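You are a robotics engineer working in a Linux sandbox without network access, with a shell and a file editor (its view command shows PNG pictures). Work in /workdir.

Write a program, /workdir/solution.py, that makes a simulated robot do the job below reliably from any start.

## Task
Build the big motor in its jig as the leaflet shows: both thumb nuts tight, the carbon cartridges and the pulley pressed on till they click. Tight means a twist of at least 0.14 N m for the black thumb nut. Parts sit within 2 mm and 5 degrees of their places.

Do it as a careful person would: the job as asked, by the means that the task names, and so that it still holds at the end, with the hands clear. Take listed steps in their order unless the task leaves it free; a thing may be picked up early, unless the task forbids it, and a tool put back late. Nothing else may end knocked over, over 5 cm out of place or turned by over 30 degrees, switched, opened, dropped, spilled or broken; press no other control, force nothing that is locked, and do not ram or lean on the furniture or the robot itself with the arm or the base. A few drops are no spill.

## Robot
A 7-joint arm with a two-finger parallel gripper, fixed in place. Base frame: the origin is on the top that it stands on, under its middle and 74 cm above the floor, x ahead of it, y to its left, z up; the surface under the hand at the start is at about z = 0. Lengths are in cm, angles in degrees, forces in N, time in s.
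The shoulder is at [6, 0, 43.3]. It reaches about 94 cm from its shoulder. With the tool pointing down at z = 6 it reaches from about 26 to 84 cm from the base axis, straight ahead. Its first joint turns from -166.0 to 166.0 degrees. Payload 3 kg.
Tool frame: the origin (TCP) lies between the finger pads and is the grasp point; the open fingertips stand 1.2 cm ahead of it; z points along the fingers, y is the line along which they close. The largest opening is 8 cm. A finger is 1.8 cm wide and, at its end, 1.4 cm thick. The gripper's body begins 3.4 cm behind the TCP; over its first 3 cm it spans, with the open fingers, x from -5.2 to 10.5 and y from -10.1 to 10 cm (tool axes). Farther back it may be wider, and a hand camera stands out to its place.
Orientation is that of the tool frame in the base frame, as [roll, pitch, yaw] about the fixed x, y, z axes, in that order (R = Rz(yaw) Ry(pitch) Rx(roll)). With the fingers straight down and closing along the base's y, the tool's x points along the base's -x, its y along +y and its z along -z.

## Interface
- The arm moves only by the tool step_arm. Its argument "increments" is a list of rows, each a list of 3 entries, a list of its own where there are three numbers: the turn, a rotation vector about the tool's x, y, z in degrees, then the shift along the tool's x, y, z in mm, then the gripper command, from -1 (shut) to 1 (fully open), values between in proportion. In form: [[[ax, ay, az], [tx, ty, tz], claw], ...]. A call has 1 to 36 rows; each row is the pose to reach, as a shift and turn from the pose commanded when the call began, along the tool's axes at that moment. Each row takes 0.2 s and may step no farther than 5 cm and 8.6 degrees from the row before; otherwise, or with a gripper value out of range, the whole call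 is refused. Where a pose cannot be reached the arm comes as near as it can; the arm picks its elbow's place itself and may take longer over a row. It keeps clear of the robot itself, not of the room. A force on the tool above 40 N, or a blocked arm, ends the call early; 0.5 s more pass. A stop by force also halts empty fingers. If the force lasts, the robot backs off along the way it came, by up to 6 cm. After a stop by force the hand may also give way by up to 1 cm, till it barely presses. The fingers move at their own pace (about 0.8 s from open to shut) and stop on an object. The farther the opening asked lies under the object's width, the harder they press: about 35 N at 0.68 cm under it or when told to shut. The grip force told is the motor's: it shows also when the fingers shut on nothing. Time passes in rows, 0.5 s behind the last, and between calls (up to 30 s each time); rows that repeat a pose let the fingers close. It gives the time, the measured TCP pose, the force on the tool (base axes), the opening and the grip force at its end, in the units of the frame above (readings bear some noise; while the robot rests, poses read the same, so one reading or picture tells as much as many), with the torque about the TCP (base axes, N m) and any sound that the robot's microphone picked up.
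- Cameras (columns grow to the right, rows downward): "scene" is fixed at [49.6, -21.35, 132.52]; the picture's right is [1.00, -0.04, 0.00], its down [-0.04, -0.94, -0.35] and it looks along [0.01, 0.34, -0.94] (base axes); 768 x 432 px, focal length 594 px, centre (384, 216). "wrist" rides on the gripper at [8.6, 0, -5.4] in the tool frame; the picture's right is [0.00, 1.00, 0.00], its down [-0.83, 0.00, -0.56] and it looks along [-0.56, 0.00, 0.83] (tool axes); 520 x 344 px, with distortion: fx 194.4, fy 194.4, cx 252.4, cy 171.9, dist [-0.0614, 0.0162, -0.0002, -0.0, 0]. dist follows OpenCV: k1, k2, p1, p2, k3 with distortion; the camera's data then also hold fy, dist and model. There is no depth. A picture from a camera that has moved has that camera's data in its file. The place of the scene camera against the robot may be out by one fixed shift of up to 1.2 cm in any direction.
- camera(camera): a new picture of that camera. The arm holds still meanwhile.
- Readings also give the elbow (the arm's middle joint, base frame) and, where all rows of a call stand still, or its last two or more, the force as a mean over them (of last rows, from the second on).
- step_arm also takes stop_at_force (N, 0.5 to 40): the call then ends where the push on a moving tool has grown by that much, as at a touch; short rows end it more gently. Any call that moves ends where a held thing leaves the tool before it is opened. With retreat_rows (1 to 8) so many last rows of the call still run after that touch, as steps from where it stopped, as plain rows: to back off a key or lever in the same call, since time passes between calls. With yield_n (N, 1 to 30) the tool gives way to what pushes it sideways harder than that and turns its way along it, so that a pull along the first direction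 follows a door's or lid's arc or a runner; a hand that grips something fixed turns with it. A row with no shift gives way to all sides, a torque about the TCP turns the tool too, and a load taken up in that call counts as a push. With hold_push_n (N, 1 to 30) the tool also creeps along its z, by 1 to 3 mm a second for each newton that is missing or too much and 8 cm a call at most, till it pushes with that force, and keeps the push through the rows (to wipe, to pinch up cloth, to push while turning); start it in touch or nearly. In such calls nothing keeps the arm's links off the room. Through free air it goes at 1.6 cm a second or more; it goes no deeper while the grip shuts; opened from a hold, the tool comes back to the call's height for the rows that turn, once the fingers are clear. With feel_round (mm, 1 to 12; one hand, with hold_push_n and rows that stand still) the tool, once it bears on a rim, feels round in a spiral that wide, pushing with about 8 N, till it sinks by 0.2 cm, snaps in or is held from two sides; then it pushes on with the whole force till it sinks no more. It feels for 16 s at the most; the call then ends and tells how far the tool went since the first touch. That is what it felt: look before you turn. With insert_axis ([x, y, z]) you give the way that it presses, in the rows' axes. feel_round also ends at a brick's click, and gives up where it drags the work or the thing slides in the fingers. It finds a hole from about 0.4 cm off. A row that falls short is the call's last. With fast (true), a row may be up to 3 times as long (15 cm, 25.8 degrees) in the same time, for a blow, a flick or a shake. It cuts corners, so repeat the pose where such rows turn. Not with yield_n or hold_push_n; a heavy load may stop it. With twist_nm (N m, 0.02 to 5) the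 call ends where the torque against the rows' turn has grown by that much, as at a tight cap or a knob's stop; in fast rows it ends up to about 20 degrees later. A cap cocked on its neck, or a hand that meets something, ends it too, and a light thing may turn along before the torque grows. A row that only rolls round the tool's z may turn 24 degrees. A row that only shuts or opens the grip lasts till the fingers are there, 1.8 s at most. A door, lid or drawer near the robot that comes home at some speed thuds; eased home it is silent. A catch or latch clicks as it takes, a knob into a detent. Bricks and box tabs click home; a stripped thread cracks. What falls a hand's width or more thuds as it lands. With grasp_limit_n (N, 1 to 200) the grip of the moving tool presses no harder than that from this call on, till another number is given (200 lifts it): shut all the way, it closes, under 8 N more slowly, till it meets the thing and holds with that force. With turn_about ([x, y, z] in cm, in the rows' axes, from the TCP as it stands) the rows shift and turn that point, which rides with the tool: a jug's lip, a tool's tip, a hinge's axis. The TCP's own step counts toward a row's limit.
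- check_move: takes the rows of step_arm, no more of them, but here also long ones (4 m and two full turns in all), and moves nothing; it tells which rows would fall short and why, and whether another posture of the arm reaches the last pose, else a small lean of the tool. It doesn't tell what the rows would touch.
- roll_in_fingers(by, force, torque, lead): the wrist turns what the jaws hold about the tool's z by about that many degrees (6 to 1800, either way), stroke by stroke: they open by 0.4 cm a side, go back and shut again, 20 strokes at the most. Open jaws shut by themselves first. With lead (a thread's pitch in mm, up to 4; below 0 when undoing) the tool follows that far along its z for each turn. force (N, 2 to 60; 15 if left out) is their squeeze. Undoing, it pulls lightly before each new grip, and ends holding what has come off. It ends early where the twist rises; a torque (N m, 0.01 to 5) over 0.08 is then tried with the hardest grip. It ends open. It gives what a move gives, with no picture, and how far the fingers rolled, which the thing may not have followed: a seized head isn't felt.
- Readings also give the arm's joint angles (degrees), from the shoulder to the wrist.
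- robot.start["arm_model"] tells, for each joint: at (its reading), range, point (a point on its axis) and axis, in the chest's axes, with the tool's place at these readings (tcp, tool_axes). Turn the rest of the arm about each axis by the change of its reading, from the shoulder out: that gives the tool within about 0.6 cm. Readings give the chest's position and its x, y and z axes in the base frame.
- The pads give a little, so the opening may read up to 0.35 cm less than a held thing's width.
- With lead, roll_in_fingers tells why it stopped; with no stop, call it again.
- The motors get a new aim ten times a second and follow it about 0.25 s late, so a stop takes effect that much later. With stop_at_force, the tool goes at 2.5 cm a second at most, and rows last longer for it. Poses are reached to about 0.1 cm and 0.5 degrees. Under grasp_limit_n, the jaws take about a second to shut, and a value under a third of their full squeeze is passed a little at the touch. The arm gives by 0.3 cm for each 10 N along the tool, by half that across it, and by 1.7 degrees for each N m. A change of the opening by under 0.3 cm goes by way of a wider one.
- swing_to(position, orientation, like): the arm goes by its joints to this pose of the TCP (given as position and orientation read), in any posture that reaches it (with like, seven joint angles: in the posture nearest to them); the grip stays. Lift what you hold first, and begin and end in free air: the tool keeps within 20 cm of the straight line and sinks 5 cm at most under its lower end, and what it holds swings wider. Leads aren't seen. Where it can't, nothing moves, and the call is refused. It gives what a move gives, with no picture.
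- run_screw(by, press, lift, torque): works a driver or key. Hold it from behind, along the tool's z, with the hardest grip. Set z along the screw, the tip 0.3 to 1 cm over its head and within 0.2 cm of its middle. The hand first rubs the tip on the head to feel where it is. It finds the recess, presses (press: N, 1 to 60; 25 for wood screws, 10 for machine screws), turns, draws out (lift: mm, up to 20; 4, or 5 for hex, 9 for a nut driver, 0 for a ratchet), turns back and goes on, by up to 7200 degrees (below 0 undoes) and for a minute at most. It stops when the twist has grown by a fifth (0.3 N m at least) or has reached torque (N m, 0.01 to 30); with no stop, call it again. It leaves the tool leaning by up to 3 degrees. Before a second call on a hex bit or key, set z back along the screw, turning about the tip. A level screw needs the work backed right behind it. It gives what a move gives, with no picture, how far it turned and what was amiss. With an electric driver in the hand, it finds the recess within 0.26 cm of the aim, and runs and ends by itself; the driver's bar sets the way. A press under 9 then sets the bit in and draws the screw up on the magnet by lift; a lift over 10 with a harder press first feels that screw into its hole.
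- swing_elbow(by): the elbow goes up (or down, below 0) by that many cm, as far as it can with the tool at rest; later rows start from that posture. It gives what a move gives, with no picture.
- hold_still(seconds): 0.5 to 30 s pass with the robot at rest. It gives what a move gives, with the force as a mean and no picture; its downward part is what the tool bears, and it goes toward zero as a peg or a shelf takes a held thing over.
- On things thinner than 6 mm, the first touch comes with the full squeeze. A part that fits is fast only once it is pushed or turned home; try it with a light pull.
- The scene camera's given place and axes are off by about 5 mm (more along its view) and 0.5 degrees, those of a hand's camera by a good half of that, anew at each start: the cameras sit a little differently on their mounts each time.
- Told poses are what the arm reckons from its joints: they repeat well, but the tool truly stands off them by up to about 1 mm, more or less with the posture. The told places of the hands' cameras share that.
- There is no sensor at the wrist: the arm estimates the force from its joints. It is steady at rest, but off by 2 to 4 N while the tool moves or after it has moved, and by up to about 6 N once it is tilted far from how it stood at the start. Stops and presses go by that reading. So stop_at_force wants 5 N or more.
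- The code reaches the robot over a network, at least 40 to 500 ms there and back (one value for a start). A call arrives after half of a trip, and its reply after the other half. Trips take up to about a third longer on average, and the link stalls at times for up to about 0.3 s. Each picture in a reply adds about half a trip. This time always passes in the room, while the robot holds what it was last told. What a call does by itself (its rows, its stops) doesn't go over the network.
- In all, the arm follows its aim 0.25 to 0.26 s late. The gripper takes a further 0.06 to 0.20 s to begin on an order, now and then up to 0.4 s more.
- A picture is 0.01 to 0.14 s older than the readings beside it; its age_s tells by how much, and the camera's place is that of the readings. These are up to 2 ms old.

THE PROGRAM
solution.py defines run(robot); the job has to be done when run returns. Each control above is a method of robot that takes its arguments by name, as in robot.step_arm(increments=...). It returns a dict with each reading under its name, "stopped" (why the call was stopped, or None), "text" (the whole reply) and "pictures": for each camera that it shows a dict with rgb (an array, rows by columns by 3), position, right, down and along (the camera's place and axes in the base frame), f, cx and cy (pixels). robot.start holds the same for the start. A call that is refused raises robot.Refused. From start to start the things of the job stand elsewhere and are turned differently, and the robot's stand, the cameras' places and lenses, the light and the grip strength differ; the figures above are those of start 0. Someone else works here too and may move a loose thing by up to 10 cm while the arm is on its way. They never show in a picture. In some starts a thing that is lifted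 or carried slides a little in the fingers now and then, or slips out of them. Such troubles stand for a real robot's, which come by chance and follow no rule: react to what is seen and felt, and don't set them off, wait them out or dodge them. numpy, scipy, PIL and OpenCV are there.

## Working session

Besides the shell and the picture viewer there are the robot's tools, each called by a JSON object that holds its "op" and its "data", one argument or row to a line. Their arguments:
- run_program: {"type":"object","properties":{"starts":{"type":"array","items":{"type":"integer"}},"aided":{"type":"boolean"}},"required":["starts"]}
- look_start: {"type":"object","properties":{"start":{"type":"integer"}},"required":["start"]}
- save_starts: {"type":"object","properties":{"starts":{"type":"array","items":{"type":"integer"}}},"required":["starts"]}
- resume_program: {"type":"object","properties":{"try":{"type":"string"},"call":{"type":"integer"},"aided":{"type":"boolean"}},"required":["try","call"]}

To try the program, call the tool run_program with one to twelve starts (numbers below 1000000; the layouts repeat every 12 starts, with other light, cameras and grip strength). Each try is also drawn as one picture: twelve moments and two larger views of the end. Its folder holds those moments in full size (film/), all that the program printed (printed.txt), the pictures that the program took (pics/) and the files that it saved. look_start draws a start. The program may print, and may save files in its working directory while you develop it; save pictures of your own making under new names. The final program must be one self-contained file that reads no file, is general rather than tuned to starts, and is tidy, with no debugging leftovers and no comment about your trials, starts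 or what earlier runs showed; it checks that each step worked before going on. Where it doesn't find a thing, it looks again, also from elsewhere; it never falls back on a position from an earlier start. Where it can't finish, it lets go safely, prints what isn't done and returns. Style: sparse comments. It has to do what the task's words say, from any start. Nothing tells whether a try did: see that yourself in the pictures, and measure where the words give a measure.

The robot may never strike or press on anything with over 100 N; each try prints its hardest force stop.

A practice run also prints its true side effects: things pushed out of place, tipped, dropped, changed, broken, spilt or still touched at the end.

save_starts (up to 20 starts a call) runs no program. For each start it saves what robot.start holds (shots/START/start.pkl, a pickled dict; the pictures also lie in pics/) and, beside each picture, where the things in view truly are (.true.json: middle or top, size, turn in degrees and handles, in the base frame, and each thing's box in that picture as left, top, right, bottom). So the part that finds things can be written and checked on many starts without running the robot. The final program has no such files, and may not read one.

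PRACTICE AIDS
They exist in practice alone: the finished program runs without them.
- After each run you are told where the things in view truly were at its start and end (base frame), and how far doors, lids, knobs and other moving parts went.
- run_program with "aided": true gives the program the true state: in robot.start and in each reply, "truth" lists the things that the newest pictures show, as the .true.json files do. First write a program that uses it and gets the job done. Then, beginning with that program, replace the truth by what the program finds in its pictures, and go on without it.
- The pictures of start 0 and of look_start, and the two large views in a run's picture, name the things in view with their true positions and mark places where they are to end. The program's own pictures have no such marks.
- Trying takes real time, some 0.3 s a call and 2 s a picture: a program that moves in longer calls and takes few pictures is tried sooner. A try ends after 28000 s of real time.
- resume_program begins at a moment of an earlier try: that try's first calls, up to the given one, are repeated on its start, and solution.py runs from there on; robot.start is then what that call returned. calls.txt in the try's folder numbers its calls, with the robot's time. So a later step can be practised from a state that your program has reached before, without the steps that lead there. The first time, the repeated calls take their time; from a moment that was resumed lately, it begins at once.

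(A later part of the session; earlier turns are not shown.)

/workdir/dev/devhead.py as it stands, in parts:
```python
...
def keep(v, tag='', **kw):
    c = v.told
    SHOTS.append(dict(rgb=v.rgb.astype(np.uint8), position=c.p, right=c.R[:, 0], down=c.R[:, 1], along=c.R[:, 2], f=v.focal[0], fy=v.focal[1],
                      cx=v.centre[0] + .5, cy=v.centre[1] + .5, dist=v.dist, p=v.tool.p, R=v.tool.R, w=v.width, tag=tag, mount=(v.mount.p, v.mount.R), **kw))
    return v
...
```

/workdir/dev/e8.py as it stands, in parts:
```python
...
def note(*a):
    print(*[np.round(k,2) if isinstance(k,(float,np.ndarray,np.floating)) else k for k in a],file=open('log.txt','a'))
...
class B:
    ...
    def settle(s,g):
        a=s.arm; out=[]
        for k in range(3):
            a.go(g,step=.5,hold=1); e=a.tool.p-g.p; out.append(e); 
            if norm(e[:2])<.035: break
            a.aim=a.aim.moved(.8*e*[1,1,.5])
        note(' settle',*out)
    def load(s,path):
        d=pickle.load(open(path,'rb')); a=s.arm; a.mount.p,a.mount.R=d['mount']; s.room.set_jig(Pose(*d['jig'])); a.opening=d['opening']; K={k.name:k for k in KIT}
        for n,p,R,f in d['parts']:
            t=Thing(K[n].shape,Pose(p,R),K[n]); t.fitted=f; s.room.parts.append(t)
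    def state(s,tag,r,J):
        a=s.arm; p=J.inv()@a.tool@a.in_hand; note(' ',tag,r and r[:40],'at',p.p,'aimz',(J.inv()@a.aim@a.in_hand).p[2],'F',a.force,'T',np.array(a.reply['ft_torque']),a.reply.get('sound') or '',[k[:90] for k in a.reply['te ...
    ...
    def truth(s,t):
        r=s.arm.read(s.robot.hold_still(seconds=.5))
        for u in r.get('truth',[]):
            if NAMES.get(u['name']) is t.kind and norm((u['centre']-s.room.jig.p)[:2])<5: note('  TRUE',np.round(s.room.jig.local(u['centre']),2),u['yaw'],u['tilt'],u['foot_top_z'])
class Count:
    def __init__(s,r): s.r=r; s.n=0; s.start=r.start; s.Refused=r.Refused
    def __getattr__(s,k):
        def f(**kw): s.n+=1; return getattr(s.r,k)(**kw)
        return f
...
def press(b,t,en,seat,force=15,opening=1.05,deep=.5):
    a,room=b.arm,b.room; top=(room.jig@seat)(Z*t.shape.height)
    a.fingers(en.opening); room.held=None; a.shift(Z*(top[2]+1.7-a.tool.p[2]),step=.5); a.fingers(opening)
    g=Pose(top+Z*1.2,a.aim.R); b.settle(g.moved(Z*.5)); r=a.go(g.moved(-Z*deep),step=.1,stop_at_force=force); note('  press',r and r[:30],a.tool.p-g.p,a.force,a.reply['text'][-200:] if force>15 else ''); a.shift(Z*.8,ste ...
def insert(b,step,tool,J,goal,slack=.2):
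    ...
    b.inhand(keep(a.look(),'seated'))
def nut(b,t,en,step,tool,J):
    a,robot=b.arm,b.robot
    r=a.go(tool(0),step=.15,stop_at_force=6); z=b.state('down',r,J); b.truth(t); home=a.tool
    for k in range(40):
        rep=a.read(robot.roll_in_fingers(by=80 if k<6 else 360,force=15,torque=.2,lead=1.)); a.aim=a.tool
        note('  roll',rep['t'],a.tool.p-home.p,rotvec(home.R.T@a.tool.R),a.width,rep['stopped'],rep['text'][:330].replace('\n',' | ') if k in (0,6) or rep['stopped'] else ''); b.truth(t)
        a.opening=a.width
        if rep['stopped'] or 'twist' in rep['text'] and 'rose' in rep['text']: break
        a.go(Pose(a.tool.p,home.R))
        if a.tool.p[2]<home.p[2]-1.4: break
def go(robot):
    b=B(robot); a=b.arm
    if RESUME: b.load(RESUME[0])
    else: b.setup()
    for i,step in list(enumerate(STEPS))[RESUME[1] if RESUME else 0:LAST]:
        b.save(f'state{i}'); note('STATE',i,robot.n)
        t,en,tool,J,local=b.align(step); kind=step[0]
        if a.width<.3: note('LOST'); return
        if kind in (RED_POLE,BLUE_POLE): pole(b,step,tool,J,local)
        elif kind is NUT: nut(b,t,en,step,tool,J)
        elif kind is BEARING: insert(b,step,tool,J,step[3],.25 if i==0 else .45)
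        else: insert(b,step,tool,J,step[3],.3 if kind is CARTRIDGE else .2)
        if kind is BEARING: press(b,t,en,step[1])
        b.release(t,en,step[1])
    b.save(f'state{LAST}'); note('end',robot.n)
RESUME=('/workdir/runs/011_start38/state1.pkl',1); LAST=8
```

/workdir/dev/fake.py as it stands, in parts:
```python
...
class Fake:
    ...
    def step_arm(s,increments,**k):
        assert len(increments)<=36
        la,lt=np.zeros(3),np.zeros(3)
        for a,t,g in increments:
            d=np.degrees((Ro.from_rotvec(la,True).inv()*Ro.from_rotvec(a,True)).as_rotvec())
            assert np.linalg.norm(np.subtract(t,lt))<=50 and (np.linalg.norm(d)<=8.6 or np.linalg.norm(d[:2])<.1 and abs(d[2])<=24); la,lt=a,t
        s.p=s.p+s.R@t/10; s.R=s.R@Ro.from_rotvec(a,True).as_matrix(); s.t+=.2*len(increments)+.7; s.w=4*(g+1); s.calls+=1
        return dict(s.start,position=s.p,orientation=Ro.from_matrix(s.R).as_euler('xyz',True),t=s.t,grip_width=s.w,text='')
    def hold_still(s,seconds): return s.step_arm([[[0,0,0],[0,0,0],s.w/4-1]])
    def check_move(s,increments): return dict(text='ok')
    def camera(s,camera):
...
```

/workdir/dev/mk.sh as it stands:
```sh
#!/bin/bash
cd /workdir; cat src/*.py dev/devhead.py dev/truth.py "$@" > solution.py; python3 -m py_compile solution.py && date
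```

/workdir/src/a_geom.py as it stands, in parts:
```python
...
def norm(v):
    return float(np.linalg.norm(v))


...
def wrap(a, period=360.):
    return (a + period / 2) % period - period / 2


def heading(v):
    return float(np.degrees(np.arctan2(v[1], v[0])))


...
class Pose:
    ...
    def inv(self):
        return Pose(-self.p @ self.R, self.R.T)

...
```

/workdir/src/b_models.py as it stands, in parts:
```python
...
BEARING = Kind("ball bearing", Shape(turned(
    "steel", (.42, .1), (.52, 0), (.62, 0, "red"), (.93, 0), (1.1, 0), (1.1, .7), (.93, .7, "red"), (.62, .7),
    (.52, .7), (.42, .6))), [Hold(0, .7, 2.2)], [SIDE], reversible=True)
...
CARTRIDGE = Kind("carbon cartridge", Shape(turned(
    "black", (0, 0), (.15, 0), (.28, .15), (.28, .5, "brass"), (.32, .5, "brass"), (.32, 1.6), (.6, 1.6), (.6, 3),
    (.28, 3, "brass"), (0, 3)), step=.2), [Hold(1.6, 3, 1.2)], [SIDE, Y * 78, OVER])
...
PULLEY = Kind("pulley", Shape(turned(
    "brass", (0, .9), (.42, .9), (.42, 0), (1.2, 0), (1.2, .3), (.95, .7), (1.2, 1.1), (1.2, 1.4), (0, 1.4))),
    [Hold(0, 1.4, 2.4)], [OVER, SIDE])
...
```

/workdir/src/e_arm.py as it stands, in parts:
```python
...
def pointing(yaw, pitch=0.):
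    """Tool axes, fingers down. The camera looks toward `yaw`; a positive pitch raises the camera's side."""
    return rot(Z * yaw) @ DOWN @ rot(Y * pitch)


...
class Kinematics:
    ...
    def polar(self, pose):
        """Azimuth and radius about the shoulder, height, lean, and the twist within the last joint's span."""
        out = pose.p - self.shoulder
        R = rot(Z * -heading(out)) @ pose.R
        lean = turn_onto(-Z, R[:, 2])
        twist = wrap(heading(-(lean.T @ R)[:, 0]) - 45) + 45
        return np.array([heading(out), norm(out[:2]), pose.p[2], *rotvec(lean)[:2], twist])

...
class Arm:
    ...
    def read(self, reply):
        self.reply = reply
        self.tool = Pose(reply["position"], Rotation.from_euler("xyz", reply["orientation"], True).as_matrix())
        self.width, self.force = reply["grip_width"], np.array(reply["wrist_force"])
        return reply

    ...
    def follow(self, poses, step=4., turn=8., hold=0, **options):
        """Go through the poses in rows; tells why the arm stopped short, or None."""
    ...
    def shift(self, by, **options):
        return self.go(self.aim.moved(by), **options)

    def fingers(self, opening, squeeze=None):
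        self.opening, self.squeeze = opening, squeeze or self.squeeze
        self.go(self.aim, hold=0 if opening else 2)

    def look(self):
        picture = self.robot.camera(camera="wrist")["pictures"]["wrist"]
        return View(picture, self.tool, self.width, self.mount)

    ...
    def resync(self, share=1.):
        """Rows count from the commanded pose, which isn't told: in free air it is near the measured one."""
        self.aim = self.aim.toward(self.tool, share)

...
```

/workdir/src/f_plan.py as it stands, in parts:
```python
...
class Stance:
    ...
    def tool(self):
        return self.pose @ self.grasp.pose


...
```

```bash
cd /workdir; python3 dev/fake.py "[2]" 2>&1 | tail -5; tail -3 /tmp/log.txt
```

```text
 settle [ 0. -0. -0.]
 settle [ 0. -0. -0.]
LOST
```

{"op": "resume_program", "data": {
  "try": "011_start38",
  "call": 45,
  "aided": true
}}

```text
start 38: the program ran to its end; ended at 70 s after 0 calls; force stops 1, the hardest at 40 N; side effects: none; picture: runs/012_start38/film.png
truly, at the start (base frame, cm): red pole piece middle [43.2, 25.4, 3.9], turned -3.0 degrees; blue pole piece middle [20.1, 28.5, 3.9], turned 142.0 degrees; ball bearing middle [38.5, 11.0, 3.0], turned 0.0 degrees; ball bearing middle [63.5, 11.0, 3.0], turned 0.0 degrees; armature middle [63.0, 4.5, 5.5], turned 79.0 degrees; steel motor housing middle [30.2, 11.4, 4.8], turned -44.0 degrees; brass spacer middle [50.7, 3.4, 0.8], turned 82.0 degrees; motor end plate middle [59.6, 28.9, 2.5], turned 2.0 degrees; white impeller middle [74.8, 14.3, 2.7], turned -41.0 degrees; black thumb nut middle [42.0, 3.5, 0.7], turned -108.0 degrees; black thumb nut middle [86.8, 14.4, 2.5], turned -23.0 degrees; carbon cartridge middle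 [48.4, 9.5, 3.3], turned 78.0 degrees; carbon cartridge middle [58.0, 9.1, 3.3], turned -105.0 degrees; brass pulley middle [46.5, 4.1, 0.7], turned 10.0 degrees; motor end bell middle [51.0, 15.5, 6.2], turned 0.0 degrees
truly, at the end (base frame, cm): red pole piece middle [43.2, 25.4, 3.9], turned -3.0 degrees; ball bearing middle [38.5, 11.0, 3.0], turned 0.0 degrees; ball bearing middle [51.0, 15.5, 3.3], turned 3.0 degrees; armature middle [63.0, 4.5, 5.5], turned 79.0 degrees; steel motor housing middle [30.2, 11.4, 4.8], turned -44.0 degrees; brass spacer middle [50.7, 3.4, 0.8], turned 82.0 degrees; motor end plate middle [59.6, 28.9, 2.5], turned 2.0 degrees; white impeller middle [74.8, 14.3, 2.7], turned -41.0 degrees; black thumb nut middle [42.0, 3.5, 0.7], turned -108.0 degrees; black thumb nut middle [86.8, 14.4, 2.5], turned -23.0 degrees; carbon cartridge middle [48.4, 9.5, 3.3], turned 78.0 degrees; carbon cartridge middle [58.0, 9.1, 3.3], turned -105.0 degrees; brass pulley middle [46.5, 4.1, 0.7], turned 10.0 degrees; motor end bell middle [51.0, 15.5, 6.2], turned 0.0 degrees; big motor board middle [51.0, 22.5, 2.6], turned 0.0 degrees; leaflet middle [44.5, 51.0, 13.3], turned 0.0 degrees
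Traceback (most recent call last):
  File "solution.py", line 1135, in run
    try: go(Count(robot))
         ~~^^^^^^^^^^^^^^
  File "solution.py", line 1175, in go
    b=B(robot); a=b.arm
  File "solution.py", line 1056, in __init__
    s.robot=robot; s.room=Room(); s.arm=Arm(robot,s.room)
                                        ~~~^^^^^^^^^^^^^^
  File "solution.py", line 778, in __init__
    self.lens = self.tool.inv() @ View(robot.start["pictures"]["wrist"], self.tool, self.width, self.mount).told
                                       ~~~~~~~~~~~~~~~~~~~~~~~^^^^^^^^^
KeyError: 'wrist'
```

```bash
cd /workdir; python3 - <<'E'
s=open('dev/e8.py').read()
s=s.replace("s.r=r; s.n=0; s.start=r.start; s.Refused=r.Refused","""s.r=r; s.n=0; s.start=r.start; s.Refused=r.Refused
        if 'arm_model' not in r.start:
            old=pickle.load(open('/workdir/shots/2/start.pkl','rb')); s.start=old; s.now=r.start""")
s=s.replace("    if RESUME: b.load(RESUME[0])","""    if RESUME:
        b.load(RESUME[0]); a.read(robot.hold_still(seconds=.5)); a.aim=a.tool; a.lens=a.tool.inv()@a.look().told""")
open('dev/e8.py','w').write(s)
E
dev/mk.sh dev/e8.py; python3 - <<'E'
import pickle,numpy as np
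for n in (2,14,26,3):
    s=pickle.load(open(f'/workdir/shots/{n}/start.pkl','rb')); print(s['chest position'],s['arm_model']['point'][0],s['arm_model']['point'][1],[k for k in s])
E
```

```text
[-0.0, -0.01, 43.28] [6.0, 0.0, 0.0] [6.0, 0.0, 0.0] ['stopped', 'text', 't', 'position', 'orientation', 'wrist_force', 'ft_torque', 'grip_width', 'gripper_force', 'joint angles', 'elbow', 'chest position', 'chest axes', 'pictures', 'arm_model']
[0.01, 0.02, 43.31] [6.0, 0.0, 0.0] [6.0, 0.0, 0.0] ['stopped', 'text', 't', 'position', 'orientation', 'wrist_force', 'ft_torque', 'grip_width', 'gripper_force', 'joint angles', 'elbow', 'chest position', 'chest axes', 'pictures', 'arm_model']
[-0.0, -0.02, 43.29] [6.0, 0.0, 0.0] [6.0, 0.0, 0.0] ['stopped', 'text', 't', 'position', 'orientation', 'wrist_force', 'ft_torque', 'grip_width', 'gripper_force', 'joint angles', 'elbow', 'chest position', 'chest axes', 'pictures', 'arm_model']
[-0.01, 0.01, 43.3] [6.0, 0.0, 0.0] [6.0, 0.0, 0.0] ['stopped', 'text', 't', 'position', 'orientation', 'wrist_force', 'ft_torque', 'grip_width', 'gripper_force', 'joint angles', 'elbow', 'chest position', 'chest axes', 'pictures', 'arm_model']Sorry: IndentationError: unexpected indent (solution.py, line 1131)
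```

{"op": "resume_program", "data": {
  "try": "011_start38",
  "call": 45,
  "aided": true
}}

```text
start 38: the program crashed; ended at 70 s after 0 calls; force stops 0; side effects: none; picture: runs/013_start38/film.png
truly, at the start (base frame, cm): red pole piece middle [43.2, 25.4, 3.9], turned -3.0 degrees; blue pole piece middle [20.1, 28.5, 3.9], turned 142.0 degrees; ball bearing middle [38.5, 11.0, 3.0], turned 0.0 degrees; ball bearing middle [63.5, 11.0, 3.0], turned 0.0 degrees; armature middle [63.0, 4.5, 5.5], turned 79.0 degrees; steel motor housing middle [30.2, 11.4, 4.8], turned -44.0 degrees; brass spacer middle [50.7, 3.4, 0.8], turned 82.0 degrees; motor end plate middle [59.6, 28.9, 2.5], turned 2.0 degrees; white impeller middle [74.8, 14.3, 2.7], turned -41.0 degrees; black thumb nut middle [42.0, 3.5, 0.7], turned -108.0 degrees; black thumb nut middle [86.8, 14.4, 2.5], turned -23.0 degrees; carbon cartridge middle [48.4, 9.5, 3.3], turned 78.0 degrees; carbon cartridge middle [58.0, 9.1, 3.3], turned -105.0 degrees; brass pulley middle [46.5, 4.1, 0.7], turned 10.0 degrees; motor end bell middle [51.0, 15.5, 6.2], turned 0.0 degrees
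truly, at the end (base frame, cm): red pole piece middle [43.2, 25.4, 3.9], turned -3.0 degrees; ball bearing middle [38.5, 11.0, 3.0], turned 0.0 degrees; ball bearing middle [51.0, 15.5, 3.3], turned 3.0 degrees; armature middle [63.0, 4.5, 5.5], turned 79.0 degrees; steel motor housing middle [30.2, 11.4, 4.8], turned -44.0 degrees; brass spacer middle [50.7, 3.4, 0.8], turned 82.0 degrees; motor end plate middle [59.6, 28.9, 2.5], turned 2.0 degrees; white impeller middle [74.8, 14.3, 2.7], turned -41.0 degrees; black thumb nut middle [42.0, 3.5, 0.7], turned -108.0 degrees; black thumb nut middle [86.8, 14.4, 2.5], turned -23.0 degrees; carbon cartridge middle [48.4, 9.5, 3.3], turned 78.0 degrees; carbon cartridge middle [58.0, 9.1, 3.3], turned -105.0 degrees; brass pulley middle [46.5, 4.1, 0.7], turned 10.0 degrees; motor end bell middle [51.0, 15.5, 6.2], turned 0.0 degrees; big motor board middle [51.0, 22.5, 2.6], turned 0.0 degrees; leaflet middle [44.5, 51.0, 13.3], turned 0.0 degrees
Traceback (most recent call last):
  File "solution.py", line 1131
    if 'arm_model' not in r.start:
IndentationError: unexpected indent
```

```bash
cd /workdir; sed -i 's/    def __init__(s,r): s.r=r; s.n=0;/    def __init__(s,r):\n        s.r=r; s.n=0;/' dev/e8.py; dev/mk.sh dev/e8.py && python3 dev/fake.py "[2]" 2>&1 | tail -5; tail -2 /tmp/log.txt
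```

```text
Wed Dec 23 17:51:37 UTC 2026
 settle [ 0. -0.  0.]
LOST
```

{"op": "resume_program", "data": {
  "try": "011_start38",
  "call": 45,
  "aided": true
}}

```text
start 38: the program ran to its end; ended at 70 s after 0 calls; force stops 0; side effects: none; picture: runs/014_start38/film.png
truly, at the start (base frame, cm): red pole piece middle [43.2, 25.4, 3.9], turned -3.0 degrees; blue pole piece middle [20.1, 28.5, 3.9], turned 142.0 degrees; ball bearing middle [38.5, 11.0, 3.0], turned 0.0 degrees; ball bearing middle [63.5, 11.0, 3.0], turned 0.0 degrees; armature middle [63.0, 4.5, 5.5], turned 79.0 degrees; steel motor housing middle [30.2, 11.4, 4.8], turned -44.0 degrees; brass spacer middle [50.7, 3.4, 0.8], turned 82.0 degrees; motor end plate middle [59.6, 28.9, 2.5], turned 2.0 degrees; white impeller middle [74.8, 14.3, 2.7], turned -41.0 degrees; black thumb nut middle [42.0, 3.5, 0.7], turned -108.0 degrees; black thumb nut middle [86.8, 14.4, 2.5], turned -23.0 degrees; carbon cartridge middle [48.4, 9.5, 3.3], turned 78.0 degrees; carbon cartridge middle [58.0, 9.1, 3.3], turned -105.0 degrees; brass pulley middle [46.5, 4.1, 0.7], turned 10.0 degrees; motor end bell middle [51.0, 15.5, 6.2], turned 0.0 degrees
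truly, at the end (base frame, cm): red pole piece middle [43.2, 25.4, 3.9], turned -3.0 degrees; ball bearing middle [38.5, 11.0, 3.0], turned 0.0 degrees; ball bearing middle [51.0, 15.5, 3.3], turned 3.0 degrees; armature middle [63.0, 4.5, 5.5], turned 79.0 degrees; steel motor housing middle [30.2, 11.4, 4.8], turned -44.0 degrees; brass spacer middle [50.7, 3.4, 0.8], turned 82.0 degrees; motor end plate middle [59.6, 28.9, 2.5], turned 2.0 degrees; white impeller middle [74.8, 14.3, 2.7], turned -41.0 degrees; black thumb nut middle [42.0, 3.5, 0.7], turned -108.0 degrees; black thumb nut middle [86.8, 14.4, 2.5], turned -23.0 degrees; carbon cartridge middle [48.4, 9.5, 3.3], turned 78.0 degrees; carbon cartridge middle [58.0, 9.1, 3.3], turned -105.0 degrees; brass pulley middle [46.5, 4.1, 0.7], turned 10.0 degrees; motor end bell middle [51.0, 15.5, 6.2], turned 0.0 degrees; big motor board middle [51.0, 22.5, 2.6], turned 0.0 degrees; leaflet middle [44.5, 51.0, 13.3], turned 0.0 degrees
Traceback (most recent call last):
  File "solution.py", line 1138, in run
    try: go(Count(robot))
         ~~^^^^^^^^^^^^^^
  File "solution.py", line 1178, in go
    b=B(robot); a=b.arm
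  File "solution.py", line 1056, in __init__
    s.robot=robot; s.room=Room(); s.arm=Arm(robot,s.room)
                                        ~~~^^^^^^^^^^^^^^
  File "solution.py", line 778, in __init__
    self.lens = self.tool.inv() @ View(robot.start["pictures"]["wrist"], self.tool, self.width, self.mount).told
                                       ~~~~~~~~~~~~~~~~~~~~~~~^^^^^^^^^
KeyError: 'wrist'
```

```bash
cd /workdir; cut -c1-170 runs/014_start38/log.txt | sed 's/stopped in row [0-9]*: the force on the tool */STOP /; s/ T \[.*//' | grep -v -E "pick|grip|anchor"
```

```text
cut: runs/014_start38/log.txt: No such file or directory
```

```bash
cd /workdir; python3 - <<'E'
s=open('dev/e8.py').read()
s=s.replace("if 'arm_model' not in r.start:","if 'wrist' not in r.start['pictures']:")
open('dev/e8.py','w').write(s)
E
dev/mk.sh dev/e8.py; grep -n -A3 "class Count" solution.py | head; sed -n '/class Count/,/def __getattr__/p' solution.py
```

```text
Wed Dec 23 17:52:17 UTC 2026
1129:class Count:
1130-    def __init__(s,r):
1131-        s.r=r; s.n=0; s.start=r.start; s.Refused=r.Refused
1132-        if 'wrist' not in r.start['pictures']:
class Count:
    def __init__(s,r):
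        s.r=r; s.n=0; s.start=r.start; s.Refused=r.Refused
        if 'wrist' not in r.start['pictures']:
            old=pickle.load(open('/workdir/shots/2/start.pkl','rb')); s.start=old; s.now=r.start
    def __getattr__(s,k):
```

{"op": "resume_program", "data": {
  "try": "011_start38",
  "call": 45,
  "aided": true
}}

```text
start 38: the program ran to its end; ended at 333 s after 194 calls; force stops 0; side effects: none; picture: runs/015_start38/film.png
truly, at the start (base frame, cm): red pole piece middle [43.2, 25.4, 3.9], turned -3.0 degrees; blue pole piece middle [20.1, 28.5, 3.9], turned 142.0 degrees; ball bearing middle [38.5, 11.0, 3.0], turned 0.0 degrees; ball bearing middle [63.5, 11.0, 3.0], turned 0.0 degrees; armature middle [63.0, 4.5, 5.5], turned 79.0 degrees; steel motor housing middle [30.2, 11.4, 4.8], turned -44.0 degrees; brass spacer middle [50.7, 3.4, 0.8], turned 82.0 degrees; motor end plate middle [59.6, 28.9, 2.5], turned 2.0 degrees; white impeller middle [74.8, 14.3, 2.7], turned -41.0 degrees; black thumb nut middle [42.0, 3.5, 0.7], turned -108.0 degrees; black thumb nut middle [86.8, 14.4, 2.5], turned -23.0 degrees; carbon cartridge middle [48.4, 9.5, 3.3], turned 78.0 degrees; carbon cartridge middle [58.0, 9.1, 3.3], turned -105.0 degrees; brass pulley middle [46.5, 4.1, 0.7], turned 10.0 degrees; motor end bell middle [51.0, 15.5, 6.2], turned 0.0 degrees
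truly, at the end (base frame, cm): ball bearing middle [51.0, 15.5, 9.8], turned 1.0 degrees; armature middle [51.0, 15.5, 7.5], turned 90.0 degrees; steel motor housing middle [51.0, 15.5, 5.4], turned -29.0 degrees; motor end plate middle [51.0, 15.5, 9.1], turned 0.0 degrees; white impeller middle [74.8, 14.3, 2.7], turned -41.0 degrees; black thumb nut middle [42.0, 3.5, 0.7], turned -108.0 degrees; black thumb nut middle [86.8, 14.4, 2.5], turned -23.0 degrees; carbon cartridge middle [48.4, 9.5, 3.3], turned 78.0 degrees; carbon cartridge middle [58.0, 9.1, 3.3], turned -105.0 degrees; brass pulley middle [46.5, 4.1, 0.7], turned 10.0 degrees; motor end bell middle [51.0, 15.5, 6.2], turned 0.0 degrees; big motor board middle [51.0, 22.5, 2.6], turned 0.0 degrees; leaflet middle [44.5, 51.0, 13.3], turned 0.0 degrees
```

```bash
cd /workdir; cut -c1-170 runs/015_start38/log.txt | sed 's/stopped in row [0-9]*: the force on the tool */STOP /; s/ T \[.*//' | grep -v -E "pick|grip|anchor"
```

```text
STATE 1 2
blue pole piece t 70.7 calls 2
 inhand [-0.06 -0.02 -0.02] [-0.33  1.04 -0.44] 0.72
 inhand [ 0.09  0.16 -0.01] [-0.04 -0.43  0.72] 0.72
 settle [ 0.    0.04 -0.04] [0.01 0.03 0.06]
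 settle [0.01 0.02 0.01]
 settle [0.08 0.02 0.07] [-0.02  0.01  0.01]
  land STOP at [-0.02 -0.24  3.11] aimz 3.1 F [ 0.9 -0.8  1.5]
  slide0.1 None at [ 0.01 -0.2   3.12] aimz 2.93 F [ 0.6 -2.   4.1]
  slide0 None at [ 0.01 -0.14  3.11] aimz 2.93 F [ 1.1 -2.9  5.8]
  slide-0.08 None at [0.03 0.02 2.87] aimz 2.93 F [ 1.9 -1.3  0.8]
  down None at [0.03 0.01 2.8 ] aimz 2.55 F [-0.1 -1.3  6.6]
 inhand [-0.03  0.   -0.01] [ 0.11 -0.18 -0.08] 0.72
  TRUE [ 0.05 -1.65  4.88] 1.0 0 [2.8, 7.0]
STATE 2 33
red pole piece t 111.8 calls 33
 inhand [-0.05  0.06 -0.03] [-0.04  1.02  0.15] 0.77
 inhand [ 0.01  0.01 -0.01] [-0.14  0.3  -0.45] 0.77
 settle [-0.    0.06 -0.01] [-0.01 -0.06 -0.02] [ 0.01  0.05 -0.06]
 settle [-0.03 -0.07  0.01] [0.01 0.04 0.  ] [0.01 0.04 0.  ]
 settle [ 0.06 -0.01  0.04] [-0.01  0.01  0.01]
  land STOP at [0.   0.2  3.11] aimz 3.11 F [-1.3 -1.1  0.5]
  slide0.1 None at [0.   0.16 3.1 ] aimz 2.93 F [-1.9  1.1  5.1]
  slide0 None at [0.   0.15 3.09] aimz 2.93 F [-2.5  1.8  5. ]
  slide-0.08 None at [ 0.02 -0.06  2.89] aimz 2.93 F [0.9 1.1 0.4]
  down None at [ 0.01 -0.06  2.8 ] aimz 2.55 F [-0.2  0.3  6.5]
 inhand [ 0.02  0.02 -0.01] [-0.02 -0.11 -0.3 ] 0.77
  TRUE [-0.05  1.45  4.88] 0.0 0 [2.8, 7.0]
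STATE 3 67
armature t 150.4 calls 67
 inhand [ 0.    0.03 -0.04] [ 0.03 -0.29 -0.  ] 0.77
 inhand [-0.04 -0.   -0.02] [-0.15  0.37 -0.  ] 0.77
 settle [-0.01 -0.03  0.01]
 settle [-0.02 -0.02  0.02]
  down STOP at [ 0.01 -0.03  2.16] aimz 2.16 F [-1.4 -0.1 -2.2]
  TRUE [ 0.05 -0.15  7.48] 90.0 0 [2.1, 13.0]
STATE 4 90
brass spacer t 182.2 calls 90
 inhand [-0.09  0.02 -0.02] [ 0.1  -0.55  0.  ] 1.22
 inhand [0.01 0.02 0.01] [ 0.05 -0.52  0.  ] 1.22
 shaft [ 0.03 -0.    0.  ]
 settle [-0.05  0.    0.04] [-0.06  0.    0.03] [ 0.06 -0.02 -0.  ]
 settle [-0.01 -0.01 -0.06]
  down STOP at [0.09 0.05 7.76] aimz 7.76 F [-2.1 -1.5  1.8]
  TRUE [ 0.05 -0.15  8.58] 72.0 0 [7.8, 9.3]
STATE 5 115
motor housing t 218.8 calls 115
 inhand [-0.07  0.03 -0.  ] [0.31 0.28 0.19] 5.16
 inhand [-0.    0.02 -0.02] [0.09 0.14 0.06] 5.16
 settle [-0.   -0.02  0.02]
 settle [ 0.01 -0.02 -0.01]
  down None at [-0.08  0.03  3.12] aimz 3.1 F [-1.2 -1.2  0.1]
  TRUE [ 0.05 -0.15  5.38] -29.0 0 [2.4, 8.4]
STATE 6 138
end plate t 255.7 calls 138
 inhand [-0.    0.12 -0.07] [-0.04 -0.16 -0.15] 5.4
 inhand [-0.01 -0.02  0.02] [-0.01  0.33  0.12] 5.4
 settle [0.02 0.02 0.01]
 settle [0.02 0.04 0.03] [-0.   -0.08 -0.02] [ 0.02  0.05 -0.  ]
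  down STOP at [0.04 0.01 8.57] aimz 8.57 F [ 1.2 -0.9  1.3]
  TRUE [ 0.05 -0.15  9.08] 0.0 0 [8.4, 9.8]
STATE 7 163
ball bearing t 287.2 calls 163
 inhand [-0.08  0.07 -0.05] [ 0.31 -0.43  0.01] 2.18
 inhand [ 0.   -0.01 -0.02] [ 0.13 -0.02  0.  ] 2.18
 settle [-0.02  0.06  0.02] [-0.04 -0.07  0.02] [ 0.05  0.01 -0.04]
 settle [-0.02  0.   -0.06]
  down STOP at [0.03 0.04 9.74] aimz 9.74 F [ 0.5 -1.1  2.3]
 settle [-0.02 -0.01 -0.01]
  press stopped in row 10: the force o [ 0.03 -0.04  0.01] [-1.2 -1.1  2.1] 
  TRUE [ 0.05 -0.15  9.78] 1.0 0 [9.4, 10.1]
end 194
```

```bash
cd /workdir; tail -2 runs/015_start38/calls.txt; sed -i "s#^RESUME=.*#RESUME=('/workdir/runs/015_start38/state8.pkl',8); LAST=9#" dev/e8.py; dev/mk.sh dev/e8.py; rm -f /tmp/log.txt; python3 dev/fake.py "[2]" 2>&1 | tail -5; cat /tmp/log.txt
```

```text
238 332.1 s camera
239 333.3 s hold_still
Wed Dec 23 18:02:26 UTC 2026
STATE 8 2
thumb nut t 0.9 calls 2
 pick [-0.1  -0.15  0.  ] [0.01 0.01 0.  ] ov 0.92 lean 0.0
 grip None [ 0. -0. -0.] [ 0. -0. -0.] 0.0 0.1 [0. 0. 0.]
 inhand [-0.  0. -0.] [0.   0.01 0.  ] 0.0
 inhand [-0.  0. -0.] [0.   0.01 0.  ] 0.0
 anchor [-0.01  0.03 -0.  ] -0.01
 settle [ 0. -0.  0.]
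 settle [0. 0. 0.]
LOST
```

{"op": "resume_program", "data": {
  "try": "015_start38",
  "call": 239,
  "aided": true
}}

```text
start 38: the program ran to its end; ended at 470 s after 48 calls; force stops 0; side effects: none; picture: runs/016_start38/film.png
truly, at the start (base frame, cm): red pole piece middle [43.2, 25.4, 3.9], turned -3.0 degrees; blue pole piece middle [20.1, 28.5, 3.9], turned 142.0 degrees; ball bearing middle [38.5, 11.0, 3.0], turned 0.0 degrees; ball bearing middle [63.5, 11.0, 3.0], turned 0.0 degrees; armature middle [63.0, 4.5, 5.5], turned 79.0 degrees; steel motor housing middle [30.2, 11.4, 4.8], turned -44.0 degrees; brass spacer middle [50.7, 3.4, 0.8], turned 82.0 degrees; motor end plate middle [59.6, 28.9, 2.5], turned 2.0 degrees; white impeller middle [74.8, 14.3, 2.7], turned -41.0 degrees; black thumb nut middle [42.0, 3.5, 0.7], turned -108.0 degrees; black thumb nut middle [86.8, 14.4, 2.5], turned -23.0 degrees; carbon cartridge middle [48.4, 9.5, 3.3], turned 78.0 degrees; carbon cartridge middle [58.0, 9.1, 3.3], turned -105.0 degrees; brass pulley middle [46.5, 4.1, 0.7], turned 10.0 degrees; motor end bell middle [51.0, 15.5, 6.2], turned 0.0 degrees
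truly, at the end (base frame, cm): ball bearing middle [50.9, 15.5, 9.8], turned -1.0 degrees; armature middle [50.9, 15.5, 7.5], turned 88.0 degrees; steel motor housing middle [50.9, 15.5, 5.4], turned -30.0 degrees; motor end plate middle [50.9, 15.5, 9.1], turned 0.0 degrees; white impeller middle [74.7, 14.3, 2.7], turned -41.0 degrees; black thumb nut middle [47.6, 15.5, 10.4], turned -165.0 degrees; black thumb nut middle [86.7, 14.4, 2.5], turned -23.0 degrees; carbon cartridge middle [48.3, 9.5, 3.3], turned 78.0 degrees; carbon cartridge middle [57.9, 9.1, 3.3], turned -105.0 degrees; brass pulley middle [46.5, 4.1, 0.7], turned 10.0 degrees; motor end bell middle [50.9, 15.5, 6.2], turned 0.0 degrees; big motor board middle [50.9, 22.5, 2.6], turned 0.0 degrees; leaflet middle [44.5, 51.0, 13.3], turned 0.0 degrees
```

```bash
cd /workdir; cut -c1-520 runs/016_start38/log.txt | sed 's/stopped in row [0-9]*: the force on the tool */STOP /; s/ T \[.*//' | head -60
```

```text
STATE 8 2
thumb nut t 334.4 calls 2
 pick [0.07 0.01 0.04] [0.01 0.02 0.  ] ov 0.92 lean 0.0
 grip None [-0.03 -0.04 -0.01] [-0.03 -0.04 -0.01] 1.9 14.9 [ 0.1 -1.3  1.3]
 inhand [0.04 0.01 0.01] [ 0.02 -0.33  0.  ] 1.9
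 inhand [-0.    0.02 -0.01] [ 0.02 -0.37  0.  ] 1.9
 anchor [-0.05 -0.02 -0.02] 0.11
 settle [ 0.02  0.01 -0.03]
 settle [-0.02 -0.03  0.01] [-0.02 -0.03  0.01] [ 0.    0.06 -0.01]
  down STOP at [-3.26  0.01  9.93] aimz 9.93 F [-2.6 -0.9  2. ]
  TRUE [-3.25 -0.14 10.58] -128.0 0 [9.9, 11.3]
  roll 368.2 [-0.01 -0.13 -0.03] [ 0.18  0.1  79.9 ] 3.1 None t: 368.2 | position: [47.74, 15.48, 11.63] | orientation: [-179.6, 0.1, 130.2] | wrist_force: [-0.9, -0.8, 0.0] | mean force: [-0.87, -0.75, -0.06] | ft_torque: [0.05, -0.21, 0.12] | grip_width: 3.1 | gripper_force: 0.0 | joint angles: [29.9, 24.9, -6.8, 144.5, 13.4, 11.5, 60.4] | elbow: [24.48, 9.5, 68.5] | chest position: [-0.0, 0.01, 43.3] | chest
  TRUE [-3.25 -0.14 10.58] 152.0 0 [9.9, 11.3]
  roll 379.4 [-0.04 -0.11 -0.04] [ 0.11  0.18 80.  ] 3.17 None 
  TRUE [-3.25 -0.14 10.48] 70.0 0 [9.8, 11.2]
  roll 390.9 [-0.11 -0.06  0.01] [ 1.00e-02 -4.00e-02  7.99e+01] 3.22 None 
  TRUE [-3.25 -0.14 10.48] -10.0 0 [9.8, 11.2]
  roll 402.1 [-0.09 -0.07 -0.09] [ 0.   -0.19 80.  ] 3.22 None 
  TRUE [-3.25 -0.14 10.48] -90.0 0 [9.8, 11.2]
  roll 414.3 [-0.07 -0.11 -0.11] [-0.22 -0.1  79.8 ] 3.1 None 
  TRUE [-3.25 -0.14 10.48] -162.0 0 [9.8, 11.2]
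  roll 425.5 [-0.07 -0.1  -0.08] [-0.11  0.28 80.1 ] 3.17 None 
  TRUE [-3.25 -0.14 10.48] 117.0 0 [9.8, 11.2]
  roll 463.3 [ 0.9  -0.78  0.66] [ 0.47 -1.08 80.5 ] 0.0 the grip shut on nothing t: 463.3 | position: [48.65, 14.83, 12.32] | orientation: [179.9, 1.1, 129.6] | wrist_force: [0.2, -3.9, -1.8] | mean force: [1.67, -2.68, -1.82] | ft_torque: [0.0, -0.11, 0.05] | grip_width: 0.0 | gripper_force: 25.7 | joint angles: [67.3, 33.0, -38.4, 139.8, 56.4, 22.7, 29.9] | elbow: [19.51, 18.89, 66.29] | chest position: [-0.0, 0.01, 43.3] | che
  TRUE [-3.35  0.66 10.58] -170.0 5 [9.8, 11.4]
  TRUE [-3.35 -0.14 10.38] -165.0 0 [9.7, 11.1]
end 48
```

View /workdir/runs/016_start38/film.png

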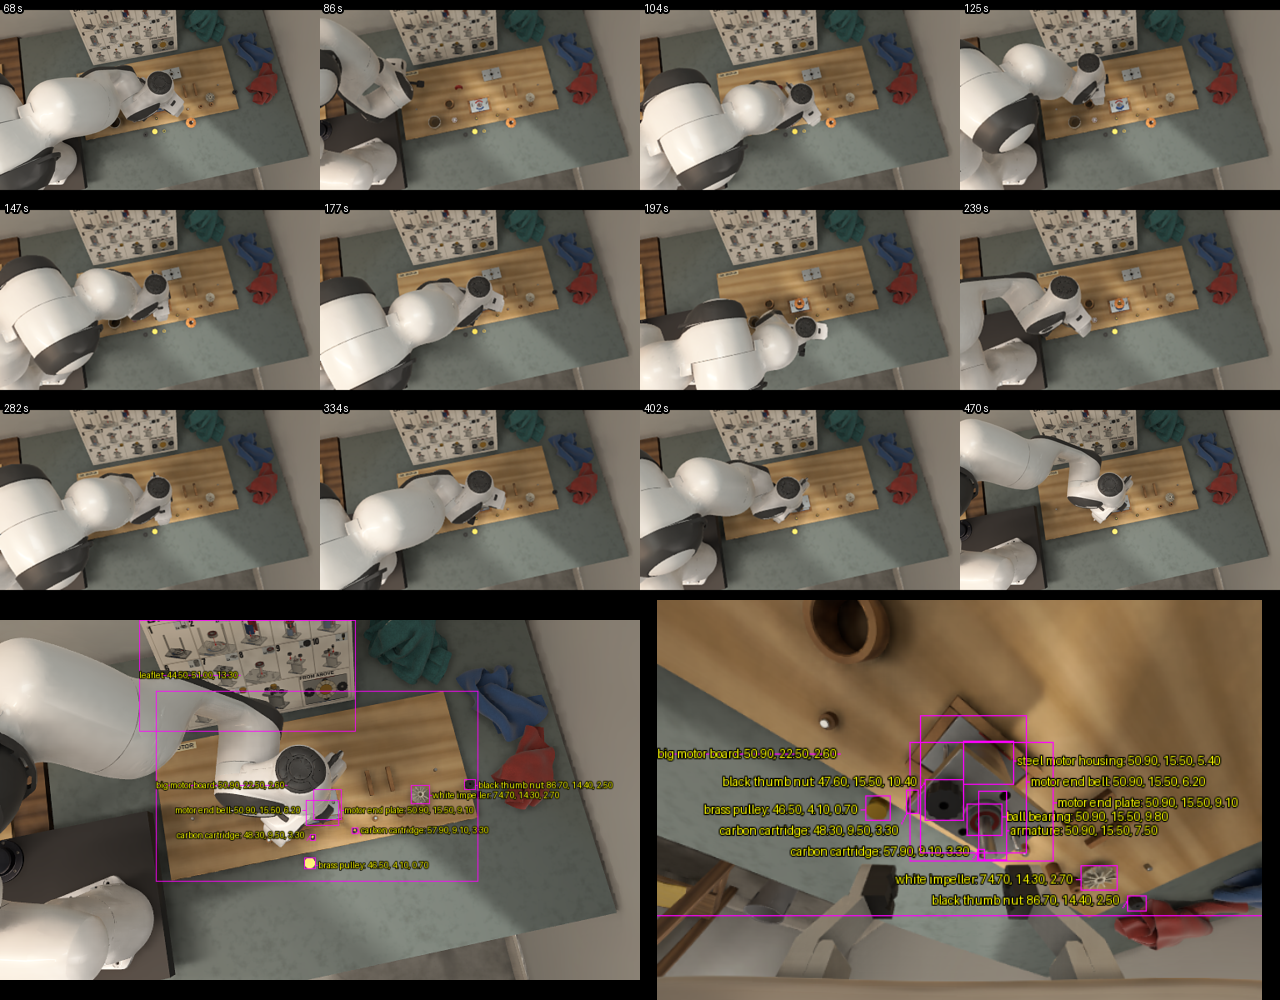

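```bash
cd /workdir; tail -32 runs/016_start38/calls.txt | tr '\n' ';'; python3 - <<'E'
import pickle,numpy as np
s=pickle.load(open('/workdir/shots/2/start.pkl','rb')); print(s['arm_model']['range'], s['arm_model']['at'], s['arm_model']['axis'], s['orientation'])
E
```

```text
256 354.9 s step_arm;257 355.9 s step_arm;258 356.9 s step_arm;259 357.9 s step_arm;260 360.0 s step_arm;261 361.1 s hold_still;262 368.2 s roll_in_fingers;263 369.2 s hold_still;264 371.8 s step_arm;265 379.4 s roll_in_fingers;266 380.6 s hold_still;267 383.4 s step_arm;268 390.9 s roll_in_fingers;269 391.9 s hold_still;270 394.6 s step_arm;271 402.1 s roll_in_fingers;272 403.1 s hold_still;273 405.9 s step_arm;274 414.3 s roll_in_fingers;275 415.4 s hold_still;276 418.0 s step_arm;277 425.5 s roll_in_fingers;278 426.6 s hold_still;279 429.4 s step_arm;280 463.3 s roll_in_fingers;281 464.4 s hold_still;282 465.4 s step_arm;283 466.4 s step_arm;284 467.6 s step_arm;285 468.6 s step_arm;286 468.6 s camera;287 469.8 s hold_still;[[-164.0, 164.0], [-99.0, 99.0], [-164.0, 164.0], [6.0, 174.0], [-164.0, 164.0], [-33.0, 179.0], [-209.0, 119.0]] [-30.86, -1.98, -0.08, 143.49, -0.04, 38.49, -30.84] [[0.0, 0.0, 1.0], [0.5129, 0.8584, 0.0], [-0.0297, 0.0177, 0.9994], [0.5141, 0.8577, 0.0], [0.5339, -0.32, -0.7827], [0.5137, 0.858, -0.0004], [-0.0001, -0.0004, -1.0]] [-180.0, 0.0, 179.9]
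```

```bash
cd /workdir; python3 - <<'E'
s=open('dev/e8.py').read()
i,j=s.index('def nut('),s.index('def go(')
s=s[:i]+'''def tail(rep):
    t=rep['text']; return ' | '.join(k for k in t.split('\\n') if not any(k.startswith(p) for p in ('t:','position','orientation','wrist_force','mean force','ft_torque','grip','joint','elbow','chest')))[:400]
def tz(b): return np.array(b.arm.reply['ft_torque'])[2]
def nutyaw(b,x):
    r=b.arm.read(b.robot.hold_still(seconds=.5))
    return [(u['yaw'],u['foot_top_z'][0],u['tilt']) for u in r.get('truth',[]) if 'nut' in u['name'] and norm((u['centre']-b.room.jig((x,0,0)))[:2])<1.5]
def nut(b,t,en,step,tool,J):
    a,robot=b.arm,b.robot; x=step[1].p[0]
    r=a.go(tool(0),step=.15,stop_at_force=6); z=b.state('down',r,J); keep(a.look(),'nut on')
    a.fingers(3.); a.resync()
    mid=min((J.yaw,J.yaw+180),key=lambda k:abs(a.kinematics.polar(Pose(a.tool.p,pointing(k)))[5]-45))
    c=J((x,0,0)); pose=lambda ang,z:Pose((c[0],c[1],J.p[2]+z+.6+1.2),pointing(mid-ang))
    b.settle(pose(-50,z)); z0=z; turned=0
    for k in range(40):
        z=max(9.4,z0-turned/360*.08)
        a.opening,a.squeeze=0,10.
        r=a.follow([a.aim,pose(50,z)],twist_nm=.1); ang=wrap(mid-heading(a.tool.R[:,1])+90); turned+=ang+50
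        note('  s',k,a.reply['t'],r and r[:50],ang,a.tool.p-pose(0,z).p,a.width,a.force,tz(b),nutyaw(b,x) if k%3==0 or r else '',np.array(a.reply['joint angles'])[[2,4,5]] if k%6==0 else '')
        a.opening=3.; a.follow([a.aim,pose(-50,z)],hold=1); a.resync(.5)
        if r and z<9.65: break
    for q in ((.2,.2,.3,.45,.7,1.) if x<0 else (.2,.2)):
        rep=a.read(robot.roll_in_fingers(by=95,force=15,torque=q,lead=.8)); a.aim=a.tool; a.opening=a.width
        note('  roll',q,rep['t'],wrap(mid-heading(a.tool.R[:,1])+90),a.tool.p-pose(0,z).p,a.width,rep['stopped'],tail(rep),nutyaw(b,x))
        a.opening=3.; a.follow([a.aim,pose(-50,z)],hold=1); a.resync(.5)
        if 'crack' in rep['text']: break
def push(b,t,en,step,tool,J):
    a=b.arm
    for f in (12,20,30):
        a.resync(); r=a.go(tool(-1.),step=.1,stop_at_force=f); b.state(f'push{f}',r,J); note('   ',tail(a.reply)); b.truth(t)
        if 'click' in a.reply['text']: return
    press(b,t,en,step[1],force=35,opening=0.,deep=.8)
'''+s[j:]
s=s.replace("        if kind is BEARING: press(b,t,en,step[1])\n        b.release","        if kind is BEARING: press(b,t,en,step[1])\n        if kind in (CARTRIDGE,PULLEY): push(b,t,en,step,tool,J)\n        b.release")
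s=s.replace("else: insert(b,step,tool,J,step[3],.3 if kind is CARTRIDGE else .2)","else: insert(b,step,tool,J,step[3],.6 if kind in (CARTRIDGE,PULLEY) else .2)")
s=s.replace("LAST=9","LAST=14")
open('dev/e8.py','w').write(s)
E
dev/mk.sh dev/e8.py; rm -f /tmp/log.txt; sed -e 's/s.w=4\*(g+1)/s.w=max(1,4*(g+1))/' -e 's/    def check_move/    def roll_in_fingers(s,**k): return s.hold_still(1)\n    def check_move/' -i dev/fake.py;  python3 dev/fake.py "[2]" 2>&1 | tail -5; grep -E "STATE|end" /tmp/log.txt
```

```text
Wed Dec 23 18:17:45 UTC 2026
                      ~~~~~~~^^^^^^
  File "/workdir/solution.py", line 1099, in align
    st,en=choose(Site(a,t,kind.stances(t.pose)),Site(a,t,kind.stances(goal.moved(Z*short),flips=False),plays=(.7,),upward=True,lean=66 if kind is not NUT else 1))
    ^^^^^
TypeError: cannot unpack non-iterable NoneType object
STATE 8 2
STATE 9 140
```

```bash
cd /workdir; sed -i 's/,lean=66 if kind is not NUT else 1))/))/' dev/e8.py; python3 - <<'E'
s=open('/workdir/dev/e8.py').read()
s=s.replace("    b.settle(pose(-50,z)); z0=z","    a.shift(Z*3.5,step=1); a.go(pose(-50,z+3.5)); b.settle(pose(-50,z+1.2)); b.settle(pose(-50,z)); z0=z")
open('/workdir/dev/e8.py','w').write(s)
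E
dev/mk.sh dev/e8.py; rm -f /tmp/log.txt;  python3 dev/fake.py "[2]" 2>&1 | tail -5; grep -E "STATE|end|pick" /tmp/log.txt
```

```text
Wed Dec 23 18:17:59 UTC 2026
STATE 8 2
 pick [-0.1  -0.15  0.  ] [0.01 0.01 0.  ] ov 0.92 lean 0.0
STATE 9 143
 pick [ 0.17  0.1  -0.  ] [0.03 0.01 0.  ] ov 0.92 lean 18.0
STATE 10 272
 pick [ 0.11 -0.02  0.  ] [0. 0. 0.] ov 1.2 lean 0.0
STATE 11 307
 pick [-0.07  0.01  0.01] [0.   0.01 0.  ] ov 1.2 lean 0.0
STATE 12 342
 pick [ 0.1   0.04 -0.  ] [-0. -0. -0.] ov 0.9 lean 0.0
STATE 13 365
 pick [ 0.01 -0.1   0.  ] [0.   0.01 0.  ] ov 1.04 lean 0.0
end 400
```

{"op": "resume_program", "data": {
  "try": "015_start38",
  "call": 239,
  "aided": true
}}

```text
start 38: the program ran to its end; ended at 1043 s after 359 calls; force stops 0; side effects: none; picture: runs/017_start38/film.png
truly, at the start (base frame, cm): red pole piece middle [43.2, 25.4, 3.9], turned -3.0 degrees; blue pole piece middle [20.1, 28.5, 3.9], turned 142.0 degrees; ball bearing middle [38.5, 11.0, 3.0], turned 0.0 degrees; ball bearing middle [63.5, 11.0, 3.0], turned 0.0 degrees; armature middle [63.0, 4.5, 5.5], turned 79.0 degrees; steel motor housing middle [30.2, 11.4, 4.8], turned -44.0 degrees; brass spacer middle [50.7, 3.4, 0.8], turned 82.0 degrees; motor end plate middle [59.6, 28.9, 2.5], turned 2.0 degrees; white impeller middle [74.8, 14.3, 2.7], turned -41.0 degrees; black thumb nut middle [42.0, 3.5, 0.7], turned -108.0 degrees; black thumb nut middle [86.8, 14.4, 2.5], turned -23.0 degrees; carbon cartridge middle [48.4, 9.5, 3.3], turned 78.0 degrees; carbon cartridge middle [58.0, 9.1, 3.3], turned -105.0 degrees; brass pulley middle [46.5, 4.1, 0.7], turned 10.0 degrees; motor end bell middle [51.0, 15.5, 6.2], turned 0.0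 degrees
truly, at the end (base frame, cm): steel motor housing middle [51.0, 15.5, 5.4], turned -29.0 degrees; motor end plate middle [50.9, 15.6, 9.1], turned 0.0 degrees; white impeller middle [50.9, 15.6, 11.0], turned -59.0 degrees; black thumb nut middle [47.7, 15.6, 10.2], turned -149.0 degrees; black thumb nut middle [54.3, 15.5, 10.2], turned 66.0 degrees; carbon cartridge middle [50.9, 13.6, 9.3], turned -101.0 degrees; brass pulley middle [50.9, 15.6, 12.6], turned -2.0 degrees; motor end bell middle [51.0, 15.5, 6.2], turned 0.0 degrees; big motor board middle [51.0, 22.5, 2.6], turned 0.0 degrees; leaflet middle [44.5, 51.0, 13.3], turned 0.0 degrees
```

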